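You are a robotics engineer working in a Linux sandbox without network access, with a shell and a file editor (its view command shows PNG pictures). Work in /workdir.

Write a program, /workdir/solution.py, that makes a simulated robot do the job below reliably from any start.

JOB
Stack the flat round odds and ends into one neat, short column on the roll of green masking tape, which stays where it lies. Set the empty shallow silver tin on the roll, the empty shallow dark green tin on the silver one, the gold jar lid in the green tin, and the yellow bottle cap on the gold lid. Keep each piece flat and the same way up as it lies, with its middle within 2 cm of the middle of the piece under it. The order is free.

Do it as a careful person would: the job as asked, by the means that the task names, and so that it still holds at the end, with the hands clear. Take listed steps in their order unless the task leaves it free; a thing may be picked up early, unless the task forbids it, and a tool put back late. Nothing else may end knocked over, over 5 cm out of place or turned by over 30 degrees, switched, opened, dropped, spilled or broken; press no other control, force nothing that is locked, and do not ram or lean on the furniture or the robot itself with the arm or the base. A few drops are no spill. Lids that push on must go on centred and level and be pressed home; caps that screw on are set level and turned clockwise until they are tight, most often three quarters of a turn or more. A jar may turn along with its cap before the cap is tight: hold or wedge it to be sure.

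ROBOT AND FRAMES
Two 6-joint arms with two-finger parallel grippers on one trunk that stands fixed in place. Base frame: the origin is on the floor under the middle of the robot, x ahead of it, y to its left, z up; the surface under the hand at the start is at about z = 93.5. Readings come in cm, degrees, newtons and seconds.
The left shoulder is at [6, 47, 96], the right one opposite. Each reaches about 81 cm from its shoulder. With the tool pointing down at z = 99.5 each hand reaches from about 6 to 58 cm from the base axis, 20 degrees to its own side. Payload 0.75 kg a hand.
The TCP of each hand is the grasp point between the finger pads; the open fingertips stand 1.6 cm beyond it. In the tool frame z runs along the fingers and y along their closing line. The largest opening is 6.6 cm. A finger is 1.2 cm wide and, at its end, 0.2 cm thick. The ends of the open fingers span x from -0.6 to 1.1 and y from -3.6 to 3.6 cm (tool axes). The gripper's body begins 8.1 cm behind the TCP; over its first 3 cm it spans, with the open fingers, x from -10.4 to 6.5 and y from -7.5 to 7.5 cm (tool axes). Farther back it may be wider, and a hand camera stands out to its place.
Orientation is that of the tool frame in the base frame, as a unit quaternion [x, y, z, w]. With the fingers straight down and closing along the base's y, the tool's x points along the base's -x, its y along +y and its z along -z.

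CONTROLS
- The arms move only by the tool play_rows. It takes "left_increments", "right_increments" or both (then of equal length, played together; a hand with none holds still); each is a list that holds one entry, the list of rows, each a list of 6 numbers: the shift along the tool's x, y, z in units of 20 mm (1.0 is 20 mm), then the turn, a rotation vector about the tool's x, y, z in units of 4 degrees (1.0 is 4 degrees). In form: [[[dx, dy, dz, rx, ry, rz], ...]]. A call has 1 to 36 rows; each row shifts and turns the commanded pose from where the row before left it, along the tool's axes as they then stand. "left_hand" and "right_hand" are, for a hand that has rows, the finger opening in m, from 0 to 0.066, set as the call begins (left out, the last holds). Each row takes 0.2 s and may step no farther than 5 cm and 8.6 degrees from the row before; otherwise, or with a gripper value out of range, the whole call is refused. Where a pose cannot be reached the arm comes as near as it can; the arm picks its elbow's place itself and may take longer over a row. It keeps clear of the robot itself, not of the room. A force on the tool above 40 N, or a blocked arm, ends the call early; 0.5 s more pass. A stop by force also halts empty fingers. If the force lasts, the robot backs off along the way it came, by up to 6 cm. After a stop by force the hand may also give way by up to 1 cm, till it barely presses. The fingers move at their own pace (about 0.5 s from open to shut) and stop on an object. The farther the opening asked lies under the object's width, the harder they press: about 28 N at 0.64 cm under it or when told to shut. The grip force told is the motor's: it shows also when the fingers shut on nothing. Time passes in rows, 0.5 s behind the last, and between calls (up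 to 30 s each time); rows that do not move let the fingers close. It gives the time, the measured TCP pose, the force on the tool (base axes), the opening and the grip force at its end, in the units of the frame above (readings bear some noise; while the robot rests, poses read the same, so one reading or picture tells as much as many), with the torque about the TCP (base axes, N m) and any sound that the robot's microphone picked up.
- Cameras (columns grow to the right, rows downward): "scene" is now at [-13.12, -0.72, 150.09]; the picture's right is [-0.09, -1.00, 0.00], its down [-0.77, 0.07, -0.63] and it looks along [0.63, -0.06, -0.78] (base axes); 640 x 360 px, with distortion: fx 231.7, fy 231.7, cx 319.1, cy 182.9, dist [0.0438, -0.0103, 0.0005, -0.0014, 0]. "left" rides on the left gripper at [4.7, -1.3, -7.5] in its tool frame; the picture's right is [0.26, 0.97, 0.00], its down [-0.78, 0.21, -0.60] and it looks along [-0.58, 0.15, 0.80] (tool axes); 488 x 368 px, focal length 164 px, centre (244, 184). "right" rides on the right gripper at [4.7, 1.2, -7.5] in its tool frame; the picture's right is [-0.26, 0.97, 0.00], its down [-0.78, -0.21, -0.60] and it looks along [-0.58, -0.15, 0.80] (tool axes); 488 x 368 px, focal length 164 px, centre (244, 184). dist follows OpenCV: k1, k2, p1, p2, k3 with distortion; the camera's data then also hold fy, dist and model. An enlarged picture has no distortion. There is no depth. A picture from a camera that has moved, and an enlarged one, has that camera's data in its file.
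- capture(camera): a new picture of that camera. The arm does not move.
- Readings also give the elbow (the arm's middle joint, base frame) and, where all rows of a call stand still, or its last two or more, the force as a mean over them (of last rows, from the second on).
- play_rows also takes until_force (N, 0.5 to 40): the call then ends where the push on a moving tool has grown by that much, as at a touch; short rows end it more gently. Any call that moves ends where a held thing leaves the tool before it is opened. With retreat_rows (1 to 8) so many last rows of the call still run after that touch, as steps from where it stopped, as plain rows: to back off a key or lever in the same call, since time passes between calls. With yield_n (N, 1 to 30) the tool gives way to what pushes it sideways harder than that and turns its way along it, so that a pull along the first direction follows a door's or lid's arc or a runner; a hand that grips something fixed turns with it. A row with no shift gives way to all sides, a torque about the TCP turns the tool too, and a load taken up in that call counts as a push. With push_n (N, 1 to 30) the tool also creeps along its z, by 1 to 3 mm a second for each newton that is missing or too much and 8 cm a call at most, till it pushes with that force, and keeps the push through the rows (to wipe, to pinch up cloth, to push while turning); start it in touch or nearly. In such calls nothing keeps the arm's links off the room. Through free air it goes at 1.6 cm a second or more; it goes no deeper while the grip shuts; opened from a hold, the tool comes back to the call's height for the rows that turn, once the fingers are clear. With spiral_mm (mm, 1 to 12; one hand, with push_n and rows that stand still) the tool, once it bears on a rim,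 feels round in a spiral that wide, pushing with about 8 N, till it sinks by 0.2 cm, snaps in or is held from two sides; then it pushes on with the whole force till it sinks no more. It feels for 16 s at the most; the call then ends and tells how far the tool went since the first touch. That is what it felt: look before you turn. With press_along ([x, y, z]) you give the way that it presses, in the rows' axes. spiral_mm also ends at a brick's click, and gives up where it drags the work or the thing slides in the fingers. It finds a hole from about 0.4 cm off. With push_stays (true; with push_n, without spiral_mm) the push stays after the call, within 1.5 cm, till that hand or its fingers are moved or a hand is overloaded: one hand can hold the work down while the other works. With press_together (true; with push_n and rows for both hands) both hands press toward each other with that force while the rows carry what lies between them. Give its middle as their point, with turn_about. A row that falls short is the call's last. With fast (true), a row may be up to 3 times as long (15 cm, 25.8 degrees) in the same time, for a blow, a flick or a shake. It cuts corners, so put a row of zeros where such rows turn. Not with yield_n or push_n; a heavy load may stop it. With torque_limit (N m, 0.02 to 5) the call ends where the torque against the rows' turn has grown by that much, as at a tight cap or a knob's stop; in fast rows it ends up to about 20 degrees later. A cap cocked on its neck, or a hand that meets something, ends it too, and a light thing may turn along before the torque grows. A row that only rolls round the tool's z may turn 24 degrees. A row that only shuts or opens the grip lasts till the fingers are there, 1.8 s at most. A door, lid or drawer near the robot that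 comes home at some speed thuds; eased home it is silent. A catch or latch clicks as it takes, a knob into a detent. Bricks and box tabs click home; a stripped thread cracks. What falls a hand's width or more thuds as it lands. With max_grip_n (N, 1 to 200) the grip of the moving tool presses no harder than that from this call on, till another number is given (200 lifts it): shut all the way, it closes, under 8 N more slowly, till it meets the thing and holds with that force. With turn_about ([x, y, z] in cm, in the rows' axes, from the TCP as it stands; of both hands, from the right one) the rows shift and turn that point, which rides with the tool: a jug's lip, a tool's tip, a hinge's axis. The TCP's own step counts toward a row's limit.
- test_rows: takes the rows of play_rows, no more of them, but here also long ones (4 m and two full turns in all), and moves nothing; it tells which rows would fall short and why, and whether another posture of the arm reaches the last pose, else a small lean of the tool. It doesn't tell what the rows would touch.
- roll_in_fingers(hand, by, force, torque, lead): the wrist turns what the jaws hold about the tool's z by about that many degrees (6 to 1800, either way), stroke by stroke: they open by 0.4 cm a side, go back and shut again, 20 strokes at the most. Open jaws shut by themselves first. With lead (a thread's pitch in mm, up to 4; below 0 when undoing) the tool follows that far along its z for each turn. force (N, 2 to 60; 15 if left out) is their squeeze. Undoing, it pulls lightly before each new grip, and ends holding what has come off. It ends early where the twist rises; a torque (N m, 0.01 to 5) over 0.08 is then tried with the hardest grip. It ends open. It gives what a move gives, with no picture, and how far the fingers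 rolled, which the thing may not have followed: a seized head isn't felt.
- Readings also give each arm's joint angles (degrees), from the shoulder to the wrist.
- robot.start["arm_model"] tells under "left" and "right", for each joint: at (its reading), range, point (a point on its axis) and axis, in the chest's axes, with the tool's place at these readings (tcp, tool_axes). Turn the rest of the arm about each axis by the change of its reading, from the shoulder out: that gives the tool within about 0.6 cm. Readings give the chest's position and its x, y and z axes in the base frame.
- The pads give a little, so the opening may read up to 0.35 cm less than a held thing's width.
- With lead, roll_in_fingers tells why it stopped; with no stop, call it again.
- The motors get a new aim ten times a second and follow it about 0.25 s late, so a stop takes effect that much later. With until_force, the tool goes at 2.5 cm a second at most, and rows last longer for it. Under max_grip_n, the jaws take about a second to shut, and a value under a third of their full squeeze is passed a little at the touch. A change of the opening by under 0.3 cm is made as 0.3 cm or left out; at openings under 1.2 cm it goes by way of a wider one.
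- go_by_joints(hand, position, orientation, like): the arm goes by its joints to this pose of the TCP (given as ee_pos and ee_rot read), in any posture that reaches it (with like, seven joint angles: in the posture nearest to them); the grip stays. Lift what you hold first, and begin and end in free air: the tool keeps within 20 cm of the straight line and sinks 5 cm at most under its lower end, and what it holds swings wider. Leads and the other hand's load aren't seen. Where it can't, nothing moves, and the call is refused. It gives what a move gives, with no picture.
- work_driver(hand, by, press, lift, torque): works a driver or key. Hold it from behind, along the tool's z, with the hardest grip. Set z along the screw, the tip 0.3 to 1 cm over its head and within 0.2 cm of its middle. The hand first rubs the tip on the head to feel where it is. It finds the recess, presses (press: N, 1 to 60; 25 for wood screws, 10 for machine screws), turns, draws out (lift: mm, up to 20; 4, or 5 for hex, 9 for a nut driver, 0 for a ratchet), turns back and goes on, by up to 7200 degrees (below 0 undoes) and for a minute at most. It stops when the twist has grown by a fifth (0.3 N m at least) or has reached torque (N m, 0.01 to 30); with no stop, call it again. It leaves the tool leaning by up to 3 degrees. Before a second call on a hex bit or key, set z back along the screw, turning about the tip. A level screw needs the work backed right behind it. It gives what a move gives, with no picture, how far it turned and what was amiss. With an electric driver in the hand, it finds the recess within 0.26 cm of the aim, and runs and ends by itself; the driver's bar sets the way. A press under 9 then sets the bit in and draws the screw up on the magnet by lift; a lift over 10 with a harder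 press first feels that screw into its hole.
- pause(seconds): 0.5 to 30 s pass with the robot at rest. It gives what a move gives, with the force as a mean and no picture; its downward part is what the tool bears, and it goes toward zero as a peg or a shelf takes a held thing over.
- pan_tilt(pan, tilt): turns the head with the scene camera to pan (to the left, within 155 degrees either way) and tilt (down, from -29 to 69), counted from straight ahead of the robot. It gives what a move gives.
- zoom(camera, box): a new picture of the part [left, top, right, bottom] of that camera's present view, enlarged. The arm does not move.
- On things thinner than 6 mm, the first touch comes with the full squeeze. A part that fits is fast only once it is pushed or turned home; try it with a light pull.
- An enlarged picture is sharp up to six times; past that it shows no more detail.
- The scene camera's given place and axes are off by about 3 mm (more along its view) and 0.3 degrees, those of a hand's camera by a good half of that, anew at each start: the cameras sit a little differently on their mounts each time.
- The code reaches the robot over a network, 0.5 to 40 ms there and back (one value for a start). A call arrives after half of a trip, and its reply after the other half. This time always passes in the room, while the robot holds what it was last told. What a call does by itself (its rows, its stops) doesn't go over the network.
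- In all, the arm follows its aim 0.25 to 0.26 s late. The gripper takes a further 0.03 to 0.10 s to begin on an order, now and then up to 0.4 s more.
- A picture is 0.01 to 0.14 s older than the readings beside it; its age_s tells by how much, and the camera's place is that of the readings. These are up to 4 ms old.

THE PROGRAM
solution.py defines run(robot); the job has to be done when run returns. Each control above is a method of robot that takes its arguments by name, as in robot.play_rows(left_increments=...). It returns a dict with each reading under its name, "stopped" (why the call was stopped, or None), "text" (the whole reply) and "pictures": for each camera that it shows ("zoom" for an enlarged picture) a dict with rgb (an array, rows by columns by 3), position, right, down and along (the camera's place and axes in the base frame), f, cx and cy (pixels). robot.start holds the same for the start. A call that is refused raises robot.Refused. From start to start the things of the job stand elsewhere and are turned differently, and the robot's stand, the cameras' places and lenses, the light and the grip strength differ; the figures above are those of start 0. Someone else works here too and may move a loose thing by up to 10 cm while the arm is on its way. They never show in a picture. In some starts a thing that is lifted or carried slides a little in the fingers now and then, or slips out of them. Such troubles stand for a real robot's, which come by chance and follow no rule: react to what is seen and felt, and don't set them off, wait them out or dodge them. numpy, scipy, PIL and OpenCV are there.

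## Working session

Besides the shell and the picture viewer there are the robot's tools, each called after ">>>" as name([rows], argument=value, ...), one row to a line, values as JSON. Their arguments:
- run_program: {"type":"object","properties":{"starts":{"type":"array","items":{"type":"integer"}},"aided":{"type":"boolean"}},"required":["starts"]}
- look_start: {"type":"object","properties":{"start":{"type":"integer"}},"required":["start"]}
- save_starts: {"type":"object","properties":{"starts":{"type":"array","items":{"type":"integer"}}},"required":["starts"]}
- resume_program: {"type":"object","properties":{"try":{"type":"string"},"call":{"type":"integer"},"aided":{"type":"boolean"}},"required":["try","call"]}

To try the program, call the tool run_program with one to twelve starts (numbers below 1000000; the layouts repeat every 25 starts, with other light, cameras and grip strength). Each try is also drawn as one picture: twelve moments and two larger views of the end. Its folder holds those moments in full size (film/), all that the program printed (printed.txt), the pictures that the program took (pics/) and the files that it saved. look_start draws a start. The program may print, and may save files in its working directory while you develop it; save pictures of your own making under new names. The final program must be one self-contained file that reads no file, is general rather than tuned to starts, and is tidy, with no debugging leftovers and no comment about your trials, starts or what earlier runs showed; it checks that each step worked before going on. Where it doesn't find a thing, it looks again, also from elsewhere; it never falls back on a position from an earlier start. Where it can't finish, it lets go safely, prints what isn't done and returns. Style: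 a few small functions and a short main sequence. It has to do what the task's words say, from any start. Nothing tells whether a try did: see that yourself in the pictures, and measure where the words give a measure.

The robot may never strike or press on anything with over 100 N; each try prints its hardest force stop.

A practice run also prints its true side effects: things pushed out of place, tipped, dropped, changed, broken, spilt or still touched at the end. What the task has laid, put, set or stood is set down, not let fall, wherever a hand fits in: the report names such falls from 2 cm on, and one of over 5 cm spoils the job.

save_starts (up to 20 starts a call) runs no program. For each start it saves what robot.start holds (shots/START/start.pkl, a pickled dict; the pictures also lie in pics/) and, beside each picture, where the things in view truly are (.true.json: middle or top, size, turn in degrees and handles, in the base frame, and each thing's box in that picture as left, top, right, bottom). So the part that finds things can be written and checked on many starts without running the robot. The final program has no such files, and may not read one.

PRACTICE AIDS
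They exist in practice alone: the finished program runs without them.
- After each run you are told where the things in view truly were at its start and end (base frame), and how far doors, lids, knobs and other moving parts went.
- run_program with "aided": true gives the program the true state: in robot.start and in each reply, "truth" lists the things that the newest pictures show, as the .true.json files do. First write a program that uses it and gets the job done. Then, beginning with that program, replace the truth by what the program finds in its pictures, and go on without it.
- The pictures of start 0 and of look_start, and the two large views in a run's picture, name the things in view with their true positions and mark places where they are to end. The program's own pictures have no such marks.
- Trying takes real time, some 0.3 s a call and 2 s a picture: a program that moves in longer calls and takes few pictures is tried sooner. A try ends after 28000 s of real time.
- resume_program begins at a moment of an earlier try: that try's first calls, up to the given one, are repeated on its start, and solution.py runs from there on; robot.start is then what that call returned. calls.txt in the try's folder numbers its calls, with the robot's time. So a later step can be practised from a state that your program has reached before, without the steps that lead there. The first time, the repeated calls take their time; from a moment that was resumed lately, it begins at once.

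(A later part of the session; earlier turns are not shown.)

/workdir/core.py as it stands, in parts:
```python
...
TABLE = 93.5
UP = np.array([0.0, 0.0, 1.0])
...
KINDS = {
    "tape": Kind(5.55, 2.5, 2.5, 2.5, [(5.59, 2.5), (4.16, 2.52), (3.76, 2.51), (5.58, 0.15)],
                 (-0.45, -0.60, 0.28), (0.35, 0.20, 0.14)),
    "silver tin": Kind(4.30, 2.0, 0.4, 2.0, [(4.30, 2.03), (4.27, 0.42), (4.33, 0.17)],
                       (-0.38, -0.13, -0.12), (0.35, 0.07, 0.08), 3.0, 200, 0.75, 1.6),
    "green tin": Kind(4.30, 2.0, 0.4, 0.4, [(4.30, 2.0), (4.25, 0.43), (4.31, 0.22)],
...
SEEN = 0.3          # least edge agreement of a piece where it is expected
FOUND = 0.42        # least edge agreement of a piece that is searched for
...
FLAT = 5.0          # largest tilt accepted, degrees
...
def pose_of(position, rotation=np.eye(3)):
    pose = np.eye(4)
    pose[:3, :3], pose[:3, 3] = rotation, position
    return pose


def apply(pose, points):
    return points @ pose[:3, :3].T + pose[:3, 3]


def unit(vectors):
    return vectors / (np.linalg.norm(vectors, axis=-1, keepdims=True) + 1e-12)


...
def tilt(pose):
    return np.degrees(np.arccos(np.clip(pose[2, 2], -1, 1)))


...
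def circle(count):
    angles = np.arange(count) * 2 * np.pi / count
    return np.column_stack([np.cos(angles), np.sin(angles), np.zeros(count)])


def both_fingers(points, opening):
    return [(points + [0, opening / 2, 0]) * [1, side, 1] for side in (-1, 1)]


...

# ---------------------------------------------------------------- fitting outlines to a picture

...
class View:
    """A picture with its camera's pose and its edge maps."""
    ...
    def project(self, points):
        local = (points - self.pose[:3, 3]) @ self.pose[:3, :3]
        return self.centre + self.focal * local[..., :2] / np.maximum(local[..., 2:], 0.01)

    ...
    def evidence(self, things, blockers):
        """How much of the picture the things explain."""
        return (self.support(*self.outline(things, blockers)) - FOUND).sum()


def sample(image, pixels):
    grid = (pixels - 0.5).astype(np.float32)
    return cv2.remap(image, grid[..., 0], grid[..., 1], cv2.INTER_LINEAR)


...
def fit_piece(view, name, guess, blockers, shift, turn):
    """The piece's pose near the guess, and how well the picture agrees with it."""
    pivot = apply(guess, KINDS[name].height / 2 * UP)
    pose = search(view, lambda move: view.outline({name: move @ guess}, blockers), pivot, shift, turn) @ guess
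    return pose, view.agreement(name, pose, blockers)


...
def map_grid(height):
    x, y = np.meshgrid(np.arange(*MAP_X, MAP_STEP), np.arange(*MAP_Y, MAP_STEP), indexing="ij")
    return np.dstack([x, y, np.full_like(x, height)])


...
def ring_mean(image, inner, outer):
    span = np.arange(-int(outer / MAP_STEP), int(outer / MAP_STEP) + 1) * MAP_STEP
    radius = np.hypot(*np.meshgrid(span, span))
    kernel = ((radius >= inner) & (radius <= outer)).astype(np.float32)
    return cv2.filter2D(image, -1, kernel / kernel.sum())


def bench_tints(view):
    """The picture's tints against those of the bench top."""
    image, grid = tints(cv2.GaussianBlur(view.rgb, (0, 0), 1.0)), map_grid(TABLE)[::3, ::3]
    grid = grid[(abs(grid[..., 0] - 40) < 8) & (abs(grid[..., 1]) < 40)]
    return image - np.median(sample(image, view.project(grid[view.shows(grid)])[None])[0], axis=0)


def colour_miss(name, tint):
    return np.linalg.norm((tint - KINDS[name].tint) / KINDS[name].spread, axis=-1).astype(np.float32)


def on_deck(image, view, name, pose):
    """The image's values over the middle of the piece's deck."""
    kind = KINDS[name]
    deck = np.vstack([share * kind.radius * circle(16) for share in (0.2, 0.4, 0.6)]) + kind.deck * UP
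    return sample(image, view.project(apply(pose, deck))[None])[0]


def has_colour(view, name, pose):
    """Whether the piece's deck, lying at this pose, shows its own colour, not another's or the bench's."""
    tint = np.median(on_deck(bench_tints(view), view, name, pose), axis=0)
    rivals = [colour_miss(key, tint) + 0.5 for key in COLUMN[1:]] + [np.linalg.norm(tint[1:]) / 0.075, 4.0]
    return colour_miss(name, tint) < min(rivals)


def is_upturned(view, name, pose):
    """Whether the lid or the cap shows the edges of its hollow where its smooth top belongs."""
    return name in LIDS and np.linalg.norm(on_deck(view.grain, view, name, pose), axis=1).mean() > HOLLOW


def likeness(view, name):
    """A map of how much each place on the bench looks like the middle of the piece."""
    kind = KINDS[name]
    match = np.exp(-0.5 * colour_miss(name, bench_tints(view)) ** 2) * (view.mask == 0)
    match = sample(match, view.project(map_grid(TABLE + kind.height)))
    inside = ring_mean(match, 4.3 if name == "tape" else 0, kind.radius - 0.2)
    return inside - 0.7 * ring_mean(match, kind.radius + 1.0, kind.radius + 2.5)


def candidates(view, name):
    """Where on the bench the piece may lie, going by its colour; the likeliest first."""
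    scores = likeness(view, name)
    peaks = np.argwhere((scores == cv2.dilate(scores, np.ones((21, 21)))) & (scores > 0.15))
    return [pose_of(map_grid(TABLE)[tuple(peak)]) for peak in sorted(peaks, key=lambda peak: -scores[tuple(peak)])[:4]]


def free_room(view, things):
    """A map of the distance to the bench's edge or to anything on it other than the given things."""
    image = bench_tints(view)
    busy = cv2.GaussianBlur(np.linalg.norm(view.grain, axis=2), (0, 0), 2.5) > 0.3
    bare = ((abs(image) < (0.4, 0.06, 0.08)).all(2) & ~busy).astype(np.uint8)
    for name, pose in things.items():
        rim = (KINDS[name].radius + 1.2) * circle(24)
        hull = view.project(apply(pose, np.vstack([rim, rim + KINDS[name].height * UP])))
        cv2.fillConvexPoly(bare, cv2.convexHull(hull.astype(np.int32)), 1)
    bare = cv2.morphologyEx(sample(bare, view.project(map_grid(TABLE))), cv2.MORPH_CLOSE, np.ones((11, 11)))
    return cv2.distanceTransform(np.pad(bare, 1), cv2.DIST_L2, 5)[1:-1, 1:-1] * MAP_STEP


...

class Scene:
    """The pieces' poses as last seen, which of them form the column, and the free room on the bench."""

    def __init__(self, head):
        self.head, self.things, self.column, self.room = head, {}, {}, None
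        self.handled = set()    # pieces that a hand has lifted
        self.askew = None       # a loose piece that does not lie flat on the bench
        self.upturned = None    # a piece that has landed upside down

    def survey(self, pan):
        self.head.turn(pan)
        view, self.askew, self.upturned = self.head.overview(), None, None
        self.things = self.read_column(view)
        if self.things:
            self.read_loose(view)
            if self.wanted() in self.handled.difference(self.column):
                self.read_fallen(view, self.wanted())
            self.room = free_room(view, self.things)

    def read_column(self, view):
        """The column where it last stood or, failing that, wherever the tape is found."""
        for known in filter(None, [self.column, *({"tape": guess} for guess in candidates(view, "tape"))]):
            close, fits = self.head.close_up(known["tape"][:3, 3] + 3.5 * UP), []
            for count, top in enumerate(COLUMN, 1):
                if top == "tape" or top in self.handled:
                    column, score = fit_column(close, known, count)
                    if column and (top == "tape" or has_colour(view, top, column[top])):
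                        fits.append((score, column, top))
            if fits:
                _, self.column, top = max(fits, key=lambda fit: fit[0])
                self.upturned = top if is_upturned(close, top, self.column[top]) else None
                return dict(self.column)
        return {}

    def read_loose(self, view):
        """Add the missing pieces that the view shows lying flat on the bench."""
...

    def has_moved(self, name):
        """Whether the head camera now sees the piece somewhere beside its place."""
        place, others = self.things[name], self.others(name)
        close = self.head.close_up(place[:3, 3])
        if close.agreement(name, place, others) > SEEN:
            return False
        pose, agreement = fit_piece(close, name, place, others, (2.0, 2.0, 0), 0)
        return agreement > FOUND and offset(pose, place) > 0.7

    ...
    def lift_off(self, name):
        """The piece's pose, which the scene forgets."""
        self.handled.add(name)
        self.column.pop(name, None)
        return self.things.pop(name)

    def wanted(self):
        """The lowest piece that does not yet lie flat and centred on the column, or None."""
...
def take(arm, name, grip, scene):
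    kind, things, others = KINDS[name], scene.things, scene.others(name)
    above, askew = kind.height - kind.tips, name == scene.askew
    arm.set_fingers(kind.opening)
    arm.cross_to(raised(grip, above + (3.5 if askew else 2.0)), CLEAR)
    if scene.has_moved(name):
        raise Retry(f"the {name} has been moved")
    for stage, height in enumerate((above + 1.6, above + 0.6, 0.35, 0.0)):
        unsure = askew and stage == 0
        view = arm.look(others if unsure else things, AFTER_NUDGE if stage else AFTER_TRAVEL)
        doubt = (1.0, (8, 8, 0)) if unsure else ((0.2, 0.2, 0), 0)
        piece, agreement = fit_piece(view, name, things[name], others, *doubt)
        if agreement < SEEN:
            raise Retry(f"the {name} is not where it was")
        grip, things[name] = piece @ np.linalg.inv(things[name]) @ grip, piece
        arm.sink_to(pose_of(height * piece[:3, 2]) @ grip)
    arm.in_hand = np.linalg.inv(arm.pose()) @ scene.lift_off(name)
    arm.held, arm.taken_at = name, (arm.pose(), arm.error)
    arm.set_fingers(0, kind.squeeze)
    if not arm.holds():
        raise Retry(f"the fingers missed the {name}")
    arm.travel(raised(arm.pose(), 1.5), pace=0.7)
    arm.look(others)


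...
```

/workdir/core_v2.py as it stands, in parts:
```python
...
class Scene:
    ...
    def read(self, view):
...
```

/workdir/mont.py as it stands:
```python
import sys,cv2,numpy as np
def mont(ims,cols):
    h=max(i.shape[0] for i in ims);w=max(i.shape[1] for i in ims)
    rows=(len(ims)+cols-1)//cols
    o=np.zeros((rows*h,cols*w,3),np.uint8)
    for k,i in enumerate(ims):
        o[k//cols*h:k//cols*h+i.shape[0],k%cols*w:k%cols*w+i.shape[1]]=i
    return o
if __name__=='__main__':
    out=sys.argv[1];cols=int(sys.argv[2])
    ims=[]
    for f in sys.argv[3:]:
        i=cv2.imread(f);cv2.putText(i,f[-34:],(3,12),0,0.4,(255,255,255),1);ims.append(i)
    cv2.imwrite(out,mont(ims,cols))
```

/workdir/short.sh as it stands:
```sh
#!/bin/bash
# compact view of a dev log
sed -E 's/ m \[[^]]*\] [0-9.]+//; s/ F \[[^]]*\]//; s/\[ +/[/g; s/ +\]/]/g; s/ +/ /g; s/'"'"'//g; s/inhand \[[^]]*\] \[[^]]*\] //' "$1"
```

```bash
cd /workdir && ./short.sh runs/017_start7/dev.txt | awk '/FAULT/,0' | grep -vE "colour|travel|fingers|nudge" | sed -E 's/tape \[[^]]*\] t0 //; s/silver \[[^]]*\] t. //; s/green \[[^]]*\] t. //; s/tape: \([^)]*\),? ?//; s/silver: \([^)]*\),? ?//; s/green: \([^)]*\),? ?//' | cut -c1-220 | head -90
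```

```text
FAULT (drop, lid, tape, (-7, 1, 6.5))
RETRY slipped
 hollow jar lid 0.073
survey#144 stacked 3 wants jar lid askew jar lid 0.73 0.59 0.70 lid [35.11 -13.17 99.6] t20 0.55 cap [37.52 -22.85 93.5] t0 0.74
 truth {lid: ([40.0, -14.4, 95.7], 32), cap: ([38.0, -23.0, 94.1], 0)}
PLAN jar lid right cost 0 take [34.29 -13.25 102.08] [47.52 28.49] put [46.71 -14.89 101.01] [38.25 10.] goal [46.63 -14.95 98.4]
 has_moved False 0.41
 look#148 E [0.12 0.91 -0.68] [-2.35 0.01 -0.79] {tape: 0.54, silver: 0.45, green: 0.6, cap: 0.47} 
 look#151 E [0.17 0.88 -0.62] [-2.33 0.2 -0.62] {tape: 0.79, silver: 0.51, green: 0.53, lid: 0.2, cap: 0.48} 
RETRY the jar lid is not where it was
 hollow jar lid 0.06
survey#159 stacked 3 wants jar lid askew jar lid 0.74 0.60 0.70 lid [36.91 -13.58 97.85] t22 0.54 cap [37.5 -22.85 93.5] t0 0.74
 truth {lid: ([40.0, -14.4, 95.7], 32), cap: ([38.0, -23.0, 94.1], 0)}
PLAN jar lid right cost 0 take [35.99 -13.61 100.3] [45.02 30.55] put [46.71 -14.89 101.01] [38.25 10.] goal [46.64 -14.95 98.4]
 has_moved False 0.39
 look#163 E [-0.08 1.04 -0.59] [-1.33 0.51 1.46] {tape: 0.52, silver: 0.42, green: 0.63, cap: 0.04} 
 look#165 E [0. 1. -0.62] [-1.82 0.68 1.96] {tape: 0.76, silver: 0.46, green: 0.54, lid: 0.48, cap: 0.14} 
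 look#167 E [0.02 0.98 -0.62] [-1.79 0.72 1.94] {tape: 0.74, silver: 0.49, green: 0.53, lid: 0.43, cap: 0.18} 
 look#169 E [0.05 0.96 -0.61] [-1.64 0.61 2.22] {tape: 0.7, silver: 0.44, green: 0.56, lid: 0.38, cap: 0.19} 
survey#183 stacked 3 wants jar lid askew 0.58 0.58 0.69 cap [37.51 -22.85 93.5] t0 0.77
 truth {lid: ([39.2, -13.4, 95.5], 28), cap: ([38.0, -23.0, 94.1], 0)}
survey#188 stacked 3 wants jar lid askew 0.56 0.57 0.69 cap [37.43 -22.98 93.5] t0 0.76
 truth {lid: ([39.2, -13.4, 95.5], 28), cap: ([38.0, -23.0, 94.1], 0)}
survey#195 stacked 3 wants jar lid askew 0.56 0.58 0.68 cap [37.66 -22.77 93.5] t0 0.77
 truth {lid: ([39.2, -13.4, 95.5], 28), cap: ([38.0, -23.0, 94.1], 0)}
 look#198 E [0.35 -0.79 -0.2] [-1.61 -1.27 -0.42] {tape: 0.6, silver: 0.59, green: 0.74, cap: 0.66} 
 from above {tape: array([46.7 , -14.76, 93.5]), silver tin: array([46.64, -14.73, 96.]), green tin: array([46.83, -14.86, 98.]), bottle cap: array([37.66, -22.77, 93.5])}
 look#202 E [-0.33 1.15 -0.45] [-0.8 -0.18 -2.83] {tape: 0.7, silver: 0.48, green: 0.55, cap: 0.69} 
 from above {tape: array([46.7 , -14.76, 93.5]), silver tin: array([46.64, -14.73, 96.]), green tin: array([46.83, -14.86, 98.]), bottle cap: array([37.66, -22.77, 93.5]), jar lid: array([38.9 , -12.83, 93.5])}
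PLAN jar lid right cost 30 take [38.99 -12.86 96.11] [-13.93 10.] put [46.9 -14.79 101.01] [38.2 10.] goal [46.83 -14.86 98.4]
 has_moved False 0.25
 look#207 E [0.79 0.44 -0.31] [-1.61 1.75 -0.55] {tape: 0.57, silver: 0.48, green: 0.64, cap: 0.62, lid: 0.27} 
 look#209 E [0.74 0.29 -0.25] [-2.2 1.5 -0.93] {tape: 0.49, silver: 0.45, green: 0.72, cap: 0.7, lid: 0.31} 
 look#211 E [0.74 0.28 -0.21] [-2.26 1.35 -1.07] {tape: 0.46, silver: 0.44, green: 0.69, cap: 0.75, lid: 0.29} 
RETRY the jar lid is not where it was
survey#220 stacked 3 wants jar lid askew 0.58 0.60 0.69 cap [37.51 -22.87 93.5] t0 0.77
 truth {lid: ([39.2, -13.4, 95.5], 28), cap: ([38.0, -23.0, 94.1], 0)}
survey#225 stacked 3 wants jar lid askew 0.55 0.59 0.68 cap [37.4 -22.98 93.5] t0 0.76
 truth {lid: ([39.2, -13.4, 95.5], 28), cap: ([38.0, -23.0, 94.1], 0)}
survey#232 stacked 3 wants jar lid askew 0.57 0.58 0.70 cap [37.63 -22.8 93.5] t0 0.75
 truth {lid: ([39.2, -13.4, 95.5], 28), cap: ([38.0, -23.0, 94.1], 0)}
 look#235 E [0.28 -0.91 -0.34] [-1.51 -0.91 -0.67] {tape: 0.58, silver: 0.5, green: 0.75, cap: 0.7} 
 from above {tape: array([46.69, -14.76, 93.5]), silver tin: array([46.63, -14.75, 96.]), green tin: array([46.81, -14.86, 98.]), bottle cap: array([37.63, -22.8 , 93.5])}
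 look#239 E [0. 0.75 -0.38] [-2.13 -0.9 -2.89] {tape: 0.7, silver: 0.48, green: 0.53, cap: 0.77} 
 from above {tape: array([46.69, -14.76, 93.5]), silver tin: array([46.63, -14.75, 96.]), green tin: array([46.81, -14.86, 98.]), bottle cap: array([37.63, -22.8 , 93.5]), jar lid: array([38.88, -12.89, 93.5])}
PLAN jar lid right cost 30 take [38.86 -12.89 96.15] [-3.97 15.] put [46.8 -14.87 101.05] [38.21 15.] goal [46.81 -14.86 98.4]
 has_moved False 0.25
 look#244 E [0.69 0.43 -0.36] [-2.26 1.67 -1.01] {tape: 0.6, silver: 0.45, green: 0.65, cap: 0.72, lid: 0.31} 
 look#246 E [0.74 0.41 -0.29] [-2.18 1.27 -1.09] {tape: 0.54, silver: 0.38, green: 0.65, cap: 0.7, lid: 0.26} 
RETRY the jar lid is not where it was
survey#255 stacked 3 wants jar lid askew 0.56 0.59 0.69 cap [37.5 -22.87 93.5] t0 0.75
 truth {lid: ([39.2, -13.4, 95.5], 28), cap: ([38.0, -23.0, 94.1], 0)}
survey#260 stacked 3 wants jar lid askew 0.55 0.59 0.69 cap [37.42 -22.98 93.5] t0 0.74
 truth {lid: ([39.2, -13.4, 95.5], 28), cap: ([38.0, -23.0, 94.1], 0)}
survey#267 stacked 3 wants jar lid askew 0.57 0.58 0.68 cap [37.63 -22.77 93.5] t0 0.75
 truth {lid: ([39.2, -13.4, 95.5], 28), cap: ([38.0, -23.0, 94.1], 0)}
 look#270 E [0.22 -0.97 -0.5] [-1.7 -0.58 -0.78] {tape: 0.6, silver: 0.58, green: 0.76, cap: 0.68} 
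 from above {tape: array([46.69, -14.76, 93.5]), silver tin: array([46.63, -14.76, 96.]), green tin: array([46.81, -14.85, 98.]), bottle cap: array([37.63, -22.77, 93.5])}
 look#274 E [0.04 0.88 -0.35] [-1.69 -0.96 -2.8] {tape: 0.67, silver: 0.49, green: 0.55, cap: 0.79} 
 from above {tape: array([46.69, -14.76, 93.5]), silver tin: array([46.63, -14.76, 96.]), green tin: array([46.81, -14.85, 98.]), bottle cap: array([37.63, -22.77, 93.5]), jar lid: array([38.92, -12.91, 93.5])}
PLAN jar lid right cost 30 take [38.9 -12.91 96.15] [-4.02 15.] put [46.79 -14.87 101.05] [38.21 15.] goal [46.81 -14.85 98.4]
 has_moved False 0.28
 look#279 E [0.74 0.4 -0.3] [-2.42 1.49 -0.99] {tape: 0.59, silver: 0.48, green: 0.68, cap: 0.7, lid: 0.32} 
 look#281 E [0.73 0.35 -0.28] [-2.41 1.29 -1.18] {tape: 0.53, silver: 0.4, green: 0.67, cap: 0.67, lid: 0.28} 
RETRY the jar lid is not where it was
survey#290 stacked 3 wants jar lid askew 0.58 0.56 0.69 cap [37.5 -22.86 93.5] t0 0.75
 truth {lid: ([39.2, -13.4, 95.5], 28), cap: ([38.0, -23.0, 94.1], 0)}
survey#295 stacked 3 wants jar lid askew 0.55 0.58 0.70 cap [37.4 -22.98 93.5] t0 0.75
 truth {lid: ([39.2, -13.4, 95.5], 28), cap: ([38.0, -23.0, 94.1], 0)}
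survey#302 stacked 3 wants jar lid askew 0.56 0.57 0.71 cap [37.66 -22.78 93.5] t0 0.77
 truth {lid: ([39.2, -13.4, 95.5], 28), cap: ([38.0, -23.0, 94.1], 0)}
 look#305 E [0.22 -1.13 -0.57] [-1.81 -0.54 -0.98] {tape: 0.59, silver: 0.54, green: 0.78, cap: 0.69} 
 from above {tape: array([46.69, -14.76, 93.5]), silver tin: array([46.62, -14.73, 96.]), green tin: array([46.81, -14.85, 98.]), bottle cap: array([37.66, -22.78, 93.5])}
 look#309 E [-0.11 0.94 -0.37] [-1.35 -0.68 -3.] {tape: 0.66, silver: 0.47, green: 0.54, cap: 0.78} 
 from above {tape: array([46.69, -14.76, 93.5]), silver tin: array([46.62, -14.73, 96.]), green tin: array([46.81, -14.85, 98.]), bottle cap: array([37.66, -22.78, 93.5]), jar lid: array([38.91, -12.9 , 93.5])}
PLAN jar lid right cost 30 take [39. -12.92 96.11] [-13.99 10.] put [46.89 -14.79 101.01] [38.21 10.] goal [46.81 -14.85 98.4]
 has_moved True 0.26
RETRY the jar lid has been moved
survey#322 stacked 3 wants jar lid askew 0.57 0.58 0.70 cap [37.5 -22.88 93.5] t0 0.75
 truth {lid: ([39.2, -13.4, 95.5], 28), cap: ([38.0, -23.0, 94.1], 0)}
survey#327 stacked 3 wants jar lid askew 0.55 0.55 0.70 cap [37.4 -22.99 93.5] t0 0.75
 truth {lid: ([39.2, -13.4, 95.5], 28), cap: ([38.0, -23.0, 94.1], 0)}
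survey#334 stacked 3 wants jar lid askew 0.56 0.58 0.68 cap [37.65 -22.8 93.5] t0 0.75
 truth {lid: ([39.2, -13.4, 95.5], 28), cap: ([38.0, -23.0, 94.1], 0)}
 look#337 E [0.16 -1.2 -0.6] [-1.77 -0.51 -1.17] {tape: 0.59, silver: 0.47, green: 0.76, cap: 0.69} 
 from above {tape: array([46.68, -14.76, 93.5]), silver tin: array([46.63, -14.77, 96.]), green tin: array([46.81, -14.85, 98.]), bottle cap: array([37.65, -22.8 , 93.5])}
 look#341 E [-0.38 1.16 -0.46] [-0.9 0.5 -2.98] {tape: 0.68, silver: 0.51, green: 0.56, cap: 0.74} 
 from above {tape: array([46.68, -14.76, 93.5]), silver tin: array([46.63, -14.77, 96.]), green tin: array([46.81, -14.85, 98.]), bottle cap: array([37.65, -22.8 , 93.5]), jar lid: array([38.9 , -12.96, 93.5])}
PLAN jar lid right cost 30 take [38.88 -12.96 96.15] [-4.04 15.] put [46.8 -14.87 101.05] [38.21 15.] goal [46.81 -14.85 98.4]
 has_moved False 0.28
```

```bash
cd /workdir && ls runs/017_start7 | tr '\n' ' '; python3 mont.py m.png 2 runs/017_start7/d143.jpg runs/017_start7/d148.jpg runs/017_start7/d165.jpg runs/017_start7/d169.jpg runs/017_start7/d183.jpg runs/017_start7/d207.jpg; python3 -c "
import cv2; im=cv2.imread('m.png'); print(im.shape); cv2.imwrite('m.png', cv2.resize(im,None,fx=.75,fy=.75,interpolation=cv2.INTER_AREA))"
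```

```text
calls.txt d006.jpg d007.jpg d010.jpg d011.jpg d014.jpg d016.jpg d019.jpg d023.jpg d025.jpg d027.jpg d031.jpg d041.jpg d042.jpg d043.jpg d046.jpg d047.jpg d050.jpg d053.jpg d056.jpg d060.jpg d063.jpg d066.jpg d068.jpg d079.jpg d080.jpg d083.jpg d084.jpg d086.jpg d088.jpg d090.jpg d094.jpg d096.jpg d099.jpg d102.jpg d112.jpg d113.jpg d116.jpg d117.jpg d120.jpg d123.jpg d125.jpg d129.jpg d142.jpg d143.jpg d144.jpg d147.jpg d148.jpg d151.jpg d157.jpg d158.jpg d159.jpg d162.jpg d163.jpg d165.jpg d167.jpg d169.jpg d180.jpg d181.jpg d182.jpg d183.jpg d187.jpg d188.jpg d192.jpg d193.jpg d194.jpg d195.jpg d198.jpg d202.jpg d206.jpg d207.jpg d209.jpg d211.jpg d217.jpg d218.jpg d219.jpg d220.jpg d224.jpg d225.jpg d229.jpg d230.jpg d231.jpg d232.jpg d235.jpg d239.jpg d243.jpg d244.jpg d246.jpg d252.jpg d253.jpg d254.jpg d255.jpg d259.jpg d260.jpg d264.jpg d265.jpg d266.jpg d267.jpg d270.jpg d274.jpg d278.jpg d279.jpg d281.jpg d287.jpg d288.jpg d289.jpg d290.jpg d294.jpg d295.jpg d299.jpg d300.jpg d301.jpg d302.jpg d305.jpg d309.jpg d313.jpg d319.jpg d320.jpg d321.jpg d322.jpg d326.jpg d327.jpg d331.jpg d332.jpg d333.jpg d334.jpg d337.jpg d341.jpg d345.jpg d346.jpg d348.jpg d351.jpg d357.jpg d358.jpg d359.jpg d360.jpg d364.jpg d365.jpg d369.jpg d370.jpg d371.jpg d372.jpg d375.jpg d379.jpg d383.jpg d384.jpg d386.jpg d388.jpg d390.jpg d394.jpg d396.jpg d413.jpg d414.jpg d415.jpg d416.jpg d420.jpg d421.jpg d425.jpg d426.jpg d427.jpg d428.jpg d431.jpg d435.jpg d439.jpg d445.jpg d446.jpg d447.jpg d451.jpg d452.jpg d456.jpg d457.jpg d458.jpg d459.jpg d462.jpg d466.jpg d470.jpg d476.jpg d477.jpg d478.jpg d479.jpg d483.jpg d484.jpg d488.jpg d489.jpg d490.jpg d491.jpg d494.jpg d498.jpg dev.txt film film.png pics printed.txt rec.pkl solution.py (2208, 2560, 3)
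```

View /workdir/m.png

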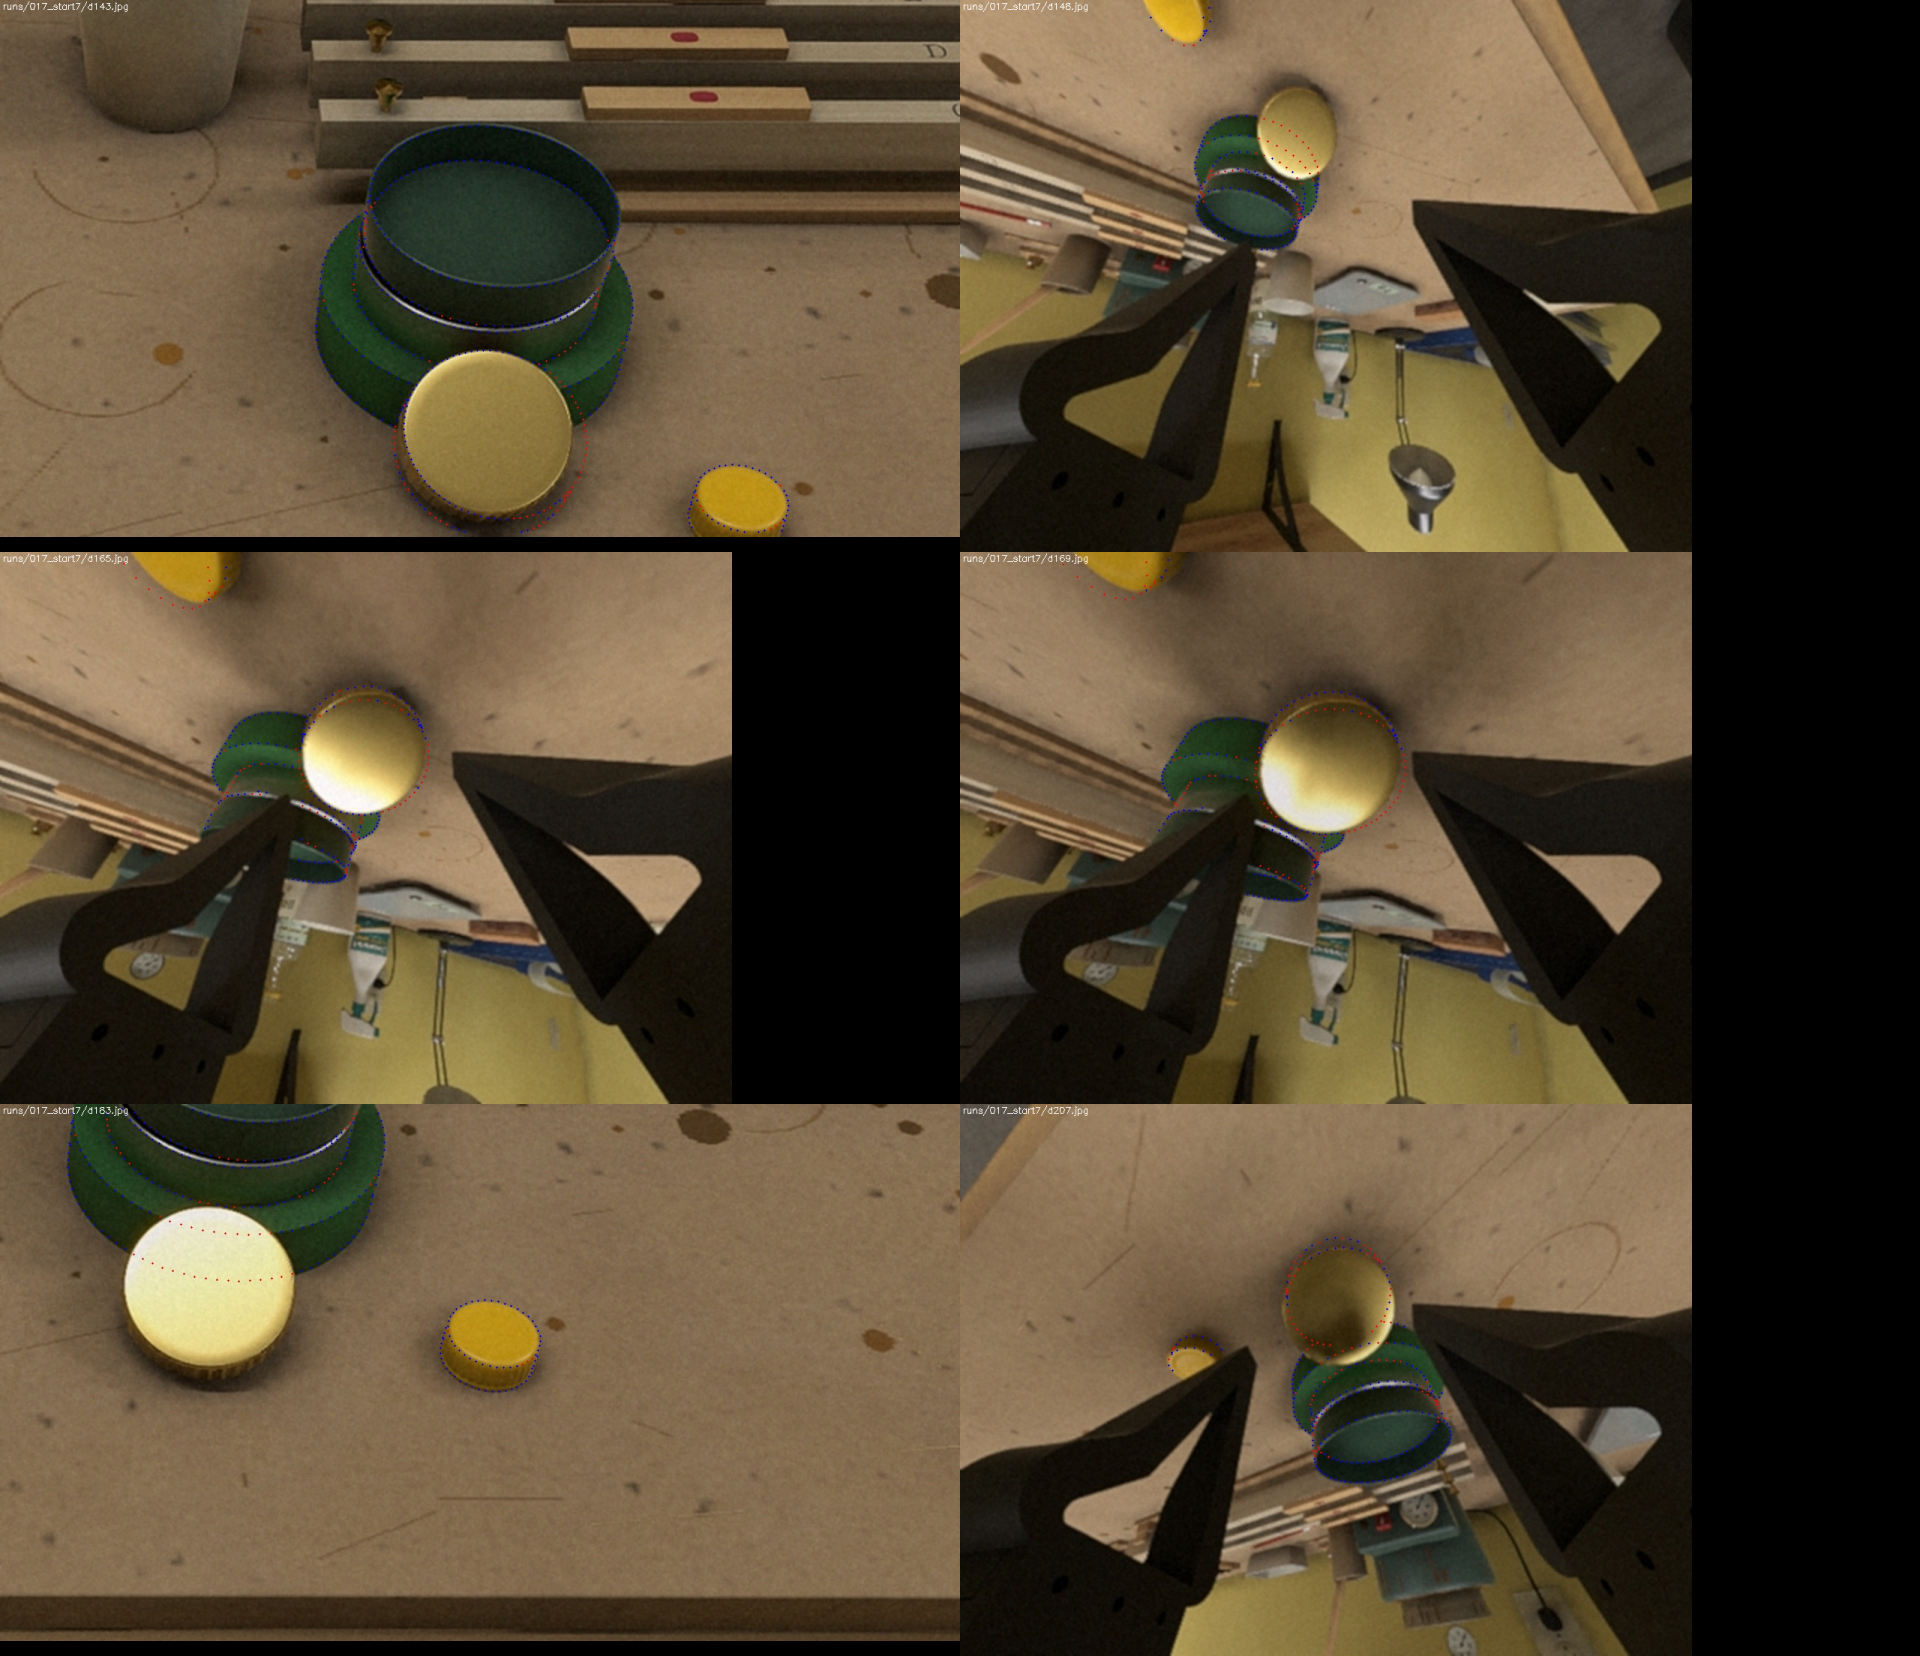

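```bash
cd /workdir && cp core.py core_v4.py && cat > t21.py <<'EOF'
"""replay of read_fallen with the resting constraint"""
import pickle, sys, re, numpy as np, cv2, time
from core import *
np.set_printoptions(precision=2, suppress=True, linewidth=200)
class FakeHead:
    def __init__(s, recs): s.recs = list(recs)
    def turn(s, pan): pass
    def next(s): return View(s.recs.pop(0)['pic'])
    def overview(s): return s.next()
    def close_up(s, p): return s.next()
def at_rest(name, pose, eye, others):
    runs = np.outer(np.arange(-2, 12, 0.1), unit(pose[:3, 3] - eye))
    foot = runs[:, None] + apply(pose, np.vstack([share * KINDS[name].radius * circle(48) for share in (0.3, 0.65, 1)]))
    touches = foot[..., 2] < TABLE
    for key, other in others.items():
        inset = KINDS[key].radius - np.linalg.norm(foot[..., :2] - other[:2, 3], axis=2)
        touches |= (inset > 0) & (foot[..., 2] < other[2, 3] + np.where(inset < 0.5, KINDS[key].height, KINDS[key].deck))
    return pose_of(runs[touches.any(1).argmax()]) @ pose
def read_fallen(self, view, name):
    others, eye = self.others(name), view.pose[:3, 3]
    tr = [v for k, v in self.truth.items() if k in name]
    print('  ', name, 'loose', self.things[name][:3, 3] if name in self.things else None, 'truth', tr)
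    for spot in [self.things[name]] if name in self.things else candidates(view, name)[:2]:
        close, ray = self.head.close_up(spot[:3, 3]), eye - spot[:3, 3]
        for lift in (0, 2, 4, 6):
            pose = pose_of(spot[:3, 3] + lift * ray / ray[2])
            for picture, shift, turn in ((view, 0.8, 15), (close, 0.5, 10), (close, 0.3, 5)):
                pose, agreement = fit_piece(picture, name, pose, others, (shift, shift, 0), (turn, turn, 0))
                pose = at_rest(name, pose, eye, others)
            agreement = close.agreement(name, pose, others)
            if agreement > SEEN:
                print('     ', lift, apply(pose, KINDS[name].height / 2 * UP), round(tilt(pose)), round(agreement, 2), round(close.evidence({name: pose}, others), 1), has_colour(view, name, pose))
Scene.read_fallen = read_fallen
for d in sys.argv[1:]:
    R = pickle.load(open(d + '/rec.pkl', 'rb')); print(d)
    for i, r in enumerate(R):
        if 'before' in r and r['n'] < 200 + 1000 * ('017_start7' not in d) and not ('017_start5' in d and r['n'] > 245):
            j = i + 1
            while j < len(R) and R[j]['kind'] == 'zoom' and 'before' not in R[j]: j += 1
            if j - i < 3: continue
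            sc = Scene(FakeHead(R[i:j])); sc.column, sc.handled = dict(r['before'][0]), set(r['before'][1]); sc.truth = r['truth']
            try: sc.survey(0)
            except IndexError: print('   ran out')
EOF
time python3 t21.py runs/016_start503 runs/014_start0 runs/014_start4 runs/014_start5 runs/017_start7 runs/017_start9
```

```text
runs/016_start503
   green tin loose [39.1  -2.81 93.5 ] truth []
      0 [39.03 -2.79 94.57] 1 0.62 36.5 True
      2 [39.04 -2.79 94.57] 1 0.61 36.0 True
      4 [39.05 -2.79 94.56] 1 0.6 33.5 True
      6 [39.06 -2.79 94.55] 1 0.6 34.0 True
runs/014_start0
   silver tin loose None truth [([44.2, 11.4, 96.3], 27)]
      0 [43.49 11.37 97.59] 28 0.57 28.2 True
      2 [43.46 11.36 97.6 ] 29 0.6 33.5 True
      4 [43.45 11.36 97.61] 28 0.61 35.4 True
      6 [43.45 11.36 97.61] 28 0.61 35.7 True
      0 [73.22 18.41 94.56] 1 0.37 -9.4 True
      2 [72.96 18.39 94.64] 2 0.34 -14.7 True
      4 [73.24 18.41 94.55] 1 0.37 -9.4 True
      6 [72.99 18.4  94.62] 2 0.33 -15.7 True
   jar lid loose [56.97  9.47 93.5 ] truth [([48.2, 7.9, 100.7], 0)]
      0 [56.46  9.49 94.63] 9 0.56 8.4 True
      2 [ 49.78   8.34 100.04] 3 0.41 -1.9 True
      4 [ 48.87   8.06 100.78] 1 0.59 21.9 True
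      6 [ 48.9    8.05 100.76] 1 0.58 21.0 True
runs/014_start4
   green tin loose None truth [([35.1, -7.0, 95.6], 16)]
      0 [35.28 -7.24 95.56] 15 0.6 31.9 True
      2 [35.27 -7.25 95.58] 16 0.61 33.9 True
      4 [35.25 -7.24 95.59] 15 0.6 32.5 True
      6 [35.24 -7.24 95.61] 16 0.59 30.0 True
      6 [67.28 -7.86 96.67] 33 0.36 -9.0 False
runs/014_start5
   silver tin loose [34.39 42.87 93.5 ] truth [([34.3, 42.6, 94.5], 0)]
      0 [34.33 42.83 94.57] 1 0.5 14.6 True
      2 [34.34 42.83 94.56] 1 0.5 14.2 True
      4 [34.34 42.84 94.55] 1 0.49 13.6 True
      6 [34.42 42.92 94.52] 0 0.54 21.5 True
   jar lid loose [33.05 23.18 93.5 ] truth [([33.0, 23.0, 94.2], 0)]
      0 [33.08 23.21 94.25] 1 0.73 42.0 True
      2 [33.09 23.21 94.24] 1 0.73 42.1 True
      4 [33.05 23.19 94.29] 1 0.74 43.7 True
      6 [33.06 23.2  94.28] 1 0.74 42.6 True
   bottle cap loose [32.95 17.61 93.5 ] truth [([33.0, 17.5, 94.1], 180)]
      0 [33.22 17.76 94.2 ] 6 0.68 19.8 True
      2 [33.2  17.76 94.22] 6 0.69 20.4 True
      4 [33.17 17.74 94.27] 6 0.69 20.1 True
      6 [33.19 17.76 94.24] 6 0.68 19.8 True
runs/017_start7
   silver tin loose [43.16  2.83 93.5 ] truth [([43.7, 2.8, 94.5], 0)]
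      0 [43.19  2.85 94.5 ] 1 0.61 35.0 True
      2 [43.2   2.85 94.49] 1 0.61 35.7 True
      4 [43.21  2.85 94.48] 1 0.61 34.8 True
      6 [43.21  2.85 94.48] 1 0.6 33.8 True
   jar lid loose [ 39.49 -14.49  93.5 ] truth [([40.0, -14.4, 95.7], 32)]
      0 [ 39.4  -14.25  95.84] 30 0.73 40.6 False
      2 [ 39.41 -14.26  95.82] 29 0.74 41.7 False
      4 [ 39.42 -14.26  95.82] 29 0.73 41.0 False
      6 [ 39.38 -14.25  95.86] 29 0.72 39.0 False
   jar lid loose [ 39.49 -14.57  93.5 ] truth [([40.0, -14.4, 95.7], 32)]
      0 [ 39.4  -14.25  95.84] 29 0.73 41.1 False
      2 [ 39.41 -14.26  95.82] 29 0.74 41.6 False
      4 [ 39.42 -14.26  95.81] 29 0.74 41.8 False
      6 [ 39.37 -14.25  95.87] 29 0.73 40.6 False
   jar lid loose None truth [([39.2, -13.4, 95.5], 28)]
   jar lid loose None truth [([39.2, -13.4, 95.5], 28)]
runs/017_start9
   green tin loose [45.56 -6.47 93.5 ] truth [([44.9, -5.2, 96.5], 10)]
      0 [44.41 -6.09 96.37] 10 0.69 50.3 True
      2 [44.42 -6.09 96.36] 10 0.69 49.6 True
      4 [44.36 -6.09 96.42] 10 0.7 50.6 True
      6 [44.38 -6.09 96.4 ] 10 0.7 50.6 True
real	0m29.051s
user	0m29.400s
sys	0m0.540s
```

```bash
cd /workdir && python3 - <<'EOF'
s = open('core.py').read()
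def rep(a, b):
    global s
    assert s.count(a) == 1, (s.count(a), a)
    s = s.replace(a, b)
def between(a, b, new):
    global s
    i, j = s.index(a), s.index(b)
    s = s[:i] + new + s[j:]
rep('''# ---------------------------------------------------------------- fitting outlines''', '''def at_rest(name, pose, eye, others):
    """The pose moved along the line of sight, from a little nearer, till the piece lies on something."""
    runs = np.outer(np.arange(-2, 12, 0.1), unit(pose[:3, 3] - eye))
    foot = runs[:, None] + apply(pose, disc(KINDS[name].radius, 48))
    touches = foot[..., 2] < TABLE
    for key, other in others.items():
        kind = KINDS[key]
        inset = kind.radius - np.linalg.norm(foot[..., :2] - other[:2, 3], axis=2)
        top = other[2, 3] + np.where(inset < 0.6, kind.height, kind.deck)
        touches |= (inset > 0.2) & (foot[..., 2] < top - 0.2)
    return pose_of(runs[touches.any(1).argmax()]) @ pose


# ---------------------------------------------------------------- fitting outlines''')
rep('''def both_fingers(''', '''def disc(radius, count):
    return np.vstack([share * radius * circle(count) for share in (1 / 3, 2 / 3, 1)])


def both_fingers(''')
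rep('''    kind = KINDS[name]
    deck = np.vstack([share * kind.radius * circle(16) for share in (0.2, 0.4, 0.6)]) + kind.deck * UP
''', '''    deck = disc(0.6 * KINDS[name].radius, 16) + KINDS[name].deck * UP
''')
between('def likeness(view, name):', 'def free_room(', '''def patches(match, name):
    """The places where the map has a patch of the piece's size and shape; the clearest first."""
    radius = KINDS[name].radius
    scores = ring_mean(match, 4.3 if name == "tape" else 0, radius - 0.2) - 0.7 * ring_mean(match, radius + 1, radius + 2.5)
    peaks = np.argwhere((scores == cv2.dilate(scores, np.ones((21, 21)))) & (scores > 0.15))
    return [pose_of(map_grid(TABLE)[tuple(peak)]) for peak in sorted(peaks, key=lambda peak: -scores[tuple(peak)])[:4]]


def candidates(view, name):
    """Where on the bench the piece may lie, going by its colour."""
    match = np.exp(-0.5 * colour_miss(name, bench_tints(view)) ** 2) * (view.mask == 0)
    return patches(sample(match, view.project(map_grid(TABLE + KINDS[name].height))), name)


def changes(before, view, name):
    """Where on the bench the piece may lie, going by what has changed since an earlier view."""
    old, new = (sample(bench_tints(each), each.project(map_grid(TABLE + KINDS[name].height))) for each in (before, view))
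    return patches(1 - np.exp(-0.5 * (((new - old) / (0.25, 0.06, 0.09)) ** 2).sum(2)), name)


''')
rep('''class Scene:
''', '''def fit_fallen(view, close, name, spot, others):
    """Poses, level or leaning, in which the piece may rest on the line of sight to the spot."""
    eye = view.pose[:3, 3]
    for lift in (0, 3, 6):
        pose = pose_of(spot[:3, 3] + lift * (eye - spot[:3, 3]) / (eye[2] - TABLE))
        for picture, shift, turn in ((view, 0.8, 15), (close, 0.5, 10), (close, 0.3, 5)):
            pose, _ = fit_piece(picture, name, pose, others, (shift, shift, 0), (turn, turn, 0))
            pose = at_rest(name, pose, eye, others)
        if close.agreement(name, pose, others) > FOUND:
            yield pose


class Scene:
''')
rep('''        self.handled = set()    # pieces that a hand has lifted
''', '''        self.view = None        # the head camera's last view of the whole bench
        self.handled = {}       # the pieces that a hand has lifted, each with the view from before
''')
between('    def survey(self, pan):', '    def read_column(', '''    def survey(self, pan):
        self.head.turn(pan)
        self.view, self.askew, self.upturned = self.head.overview(), None, None
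        self.things = self.read_column(self.view)
        if self.things:
            self.read_loose(self.view)
            if self.wanted() in self.handled and self.wanted() not in self.column:
                self.read_fallen(self.view, self.wanted())
            self.room = free_room(self.view, self.things)

''')
between('    def read_fallen(', '    def has_moved(', '''    def read_fallen(self, view, name):
        """Look closely at a piece that has left a hand, as it may lean or lie on something."""
        others, fits = self.others(name), []
        for spot in [self.things[name]] if name in self.things else changes(self.handled[name], view, name):
            close = self.head.close_up(spot[:3, 3])
            fits += [(close.evidence({name: pose}, others), pose, close)
                     for pose in fit_fallen(view, close, name, spot, others)]
        if fits:
            _, pose, close = max(fits, key=lambda fit: fit[0])
            if is_upturned(close, name, pose):
                self.upturned = name
            if name not in self.things or tilt(pose) > FLAT or pose[2, 3] > TABLE + 0.7:
                self.things[name], self.askew = pose, name

''')
rep('''        self.handled.add(name)
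''', '''        self.handled.setdefault(name, self.view)
''')
rep('''doubt = (1.0, (8, 8, 0)) if unsure''', '''doubt = (0.7, (8, 8, 0)) if unsure''')
open('core.py', 'w').write(s)
EOF
cat > t22.py <<'EOF'
"""replay of the surveys after a fall with the present core; close-ups are the recorded ones nearest to the wish"""
import pickle, sys, re, numpy as np, cv2, time, core
from core import *
np.set_printoptions(precision=2, suppress=True, linewidth=200)
class FakeHead:
    def __init__(s, recs): s.views = [View(r['pic']) for r in recs]
    def turn(s, pan): pass
    def overview(s): return s.views[0]
    def close_up(s, p): return min(s.views[1:], key=lambda v: np.linalg.norm(v.project(p) - v.centre))
for d in sys.argv[1:]:
    R = pickle.load(open(d + '/rec.pkl', 'rb')); print(d); first = {}; last = None; cnt = 0
    for i, r in enumerate(R):
        if 'before' in r:
            j = i + 1
            while j < len(R) and R[j]['kind'] == 'zoom' and 'before' not in R[j]: j += 1
            for n in r['before'][1]: first.setdefault(n, last)
            last = View(r['pic'])
            sc = Scene(FakeHead(R[i:j])); sc.column, sc.handled = dict(r['before'][0]), dict(first)
            if j - i < 3 or cnt > 4: continue
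            cnt += 1
            sc.survey(0); n = sc.wanted()
            print('  ', r['n'], n, 'askew', sc.askew, 'up', sc.upturned, (apply(sc.things[n], KINDS[n].height / 2 * UP), round(tilt(sc.things[n]))) if n in sc.things else None,
                  'truth', [v for k, v in r['truth'].items() if k in n], 'changes', np.array([p[:2, 3] for p in changes(first[n], last, n)]).ravel())
EOF
time python3 t22.py runs/016_start503 runs/014_start0 runs/014_start4 runs/014_start5 runs/017_start7 runs/017_start9 runs/017_start5
```

```text
runs/016_start503
   85 green tin askew None up None (array([39.1 , -2.81, 94.5 ]), 0) truth [] changes [ 38.2  -2.8  42.4 -21. ]
runs/014_start0
   33 silver tin askew silver tin up None (array([44.83, 11.59, 96.33]), 27) truth [([44.2, 11.4, 96.3], 27)] changes [39.2 30.4 47.  12.  32.8 13.2]
   133 jar lid askew jar lid up None (array([ 49.14,   8.08, 100.57]), 2) truth [([48.2, 7.9, 100.7], 0)] changes [36.8 13.2 57.2  9.  53.   7.8]
runs/014_start4
   70 green tin askew green tin up None (array([35.32, -7.24, 95.6 ]), 16) truth [([35.1, -7.0, 95.6], 16)] changes [ 26.6 -18.4  34.8  -7.4]
runs/014_start5
   40 silver tin askew None up None (array([34.39, 42.87, 94.5 ]), 0) truth [([34.3, 42.6, 94.5], 0)] changes []
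   177 jar lid askew None up None (array([33.05, 23.18, 94.25]), 0) truth [([33.0, 23.0, 94.2], 0)] changes []
   245 bottle cap askew bottle cap up bottle cap (array([33.19, 17.76, 94.25]), 5) truth [([33.0, 17.5, 94.1], 180)] changes [32.6  7.  32.6 17.6]
runs/017_start7
   41 silver tin askew None up None (array([43.16,  2.83, 94.5 ]), 0) truth [([43.7, 2.8, 94.5], 0)] changes [42.4  2.8 42.6 15.4 44.8 58.8 15.   2.6]
   142 jar lid askew jar lid up None (array([ 39.57, -14.28,  95.68]), 30) truth [([40.0, -14.4, 95.7], 32)] changes [ 36.8  -6.4  38.6 -14.6  42.6 -15.   15.    6.4]
   157 jar lid askew jar lid up None (array([ 39.63, -14.3 ,  95.63]), 30) truth [([40.0, -14.4, 95.7], 32)] changes [ 36.8  -6.4  38.6 -14.6  41.8 -14.6  15.    6. ]
   180 jar lid askew jar lid up None (array([ 38.87, -13.28,  95.33]), 25) truth [([39.2, -13.4, 95.5], 28)] changes [ 36.8  -6.4  37.6 -13.6  41.6 -14.2  35.   56.2]
   192 jar lid askew jar lid up None (array([ 39.05, -13.18,  95.32]), 25) truth [([39.2, -13.4, 95.5], 28)] changes [ 36.8  -6.2  35.6  56.2  37.6 -13.4  47.8  38. ]
runs/017_start9
   69 green tin askew green tin up None (array([44.61, -6.11, 96.18]), 10) truth [([44.9, -5.2, 96.5], 10)] changes [ 41.6 -27.8  47.   -5.8  42.4  -6.2  15.   42.8]
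runs/017_start5
   36 silver tin askew None up None (array([34.79, 42.89, 94.5 ]), 0) truth [([34.7, 42.6, 94.5], 0)] changes []
   171 jar lid askew None up None (array([33.05, 23.16, 94.25]), 0) truth [([33.0, 23.0, 94.2], 0)] changes []
   235 bottle cap askew None up None (array([29.87, 18.72, 94.13]), 0) truth [([30.0, 18.6, 94.1], 180)] changes [32.6  7.2 29.6 18.8 15.  39.4]
   241 bottle cap askew None up None (array([29.88, 18.72, 94.13]), 0) truth [([30.0, 18.6, 94.1], 180)] changes [32.6  7.2 29.6 18.8 15.2 38.2]
   247 bottle cap askew None up None (array([29.9 , 18.72, 94.13]), 0) truth [([30.0, 18.6, 94.1], 180)] changes [32.6  7.2 29.6 18.8 15.  39.2]
real	0m32.237s
user	0m32.381s
sys	0m0.764s
```

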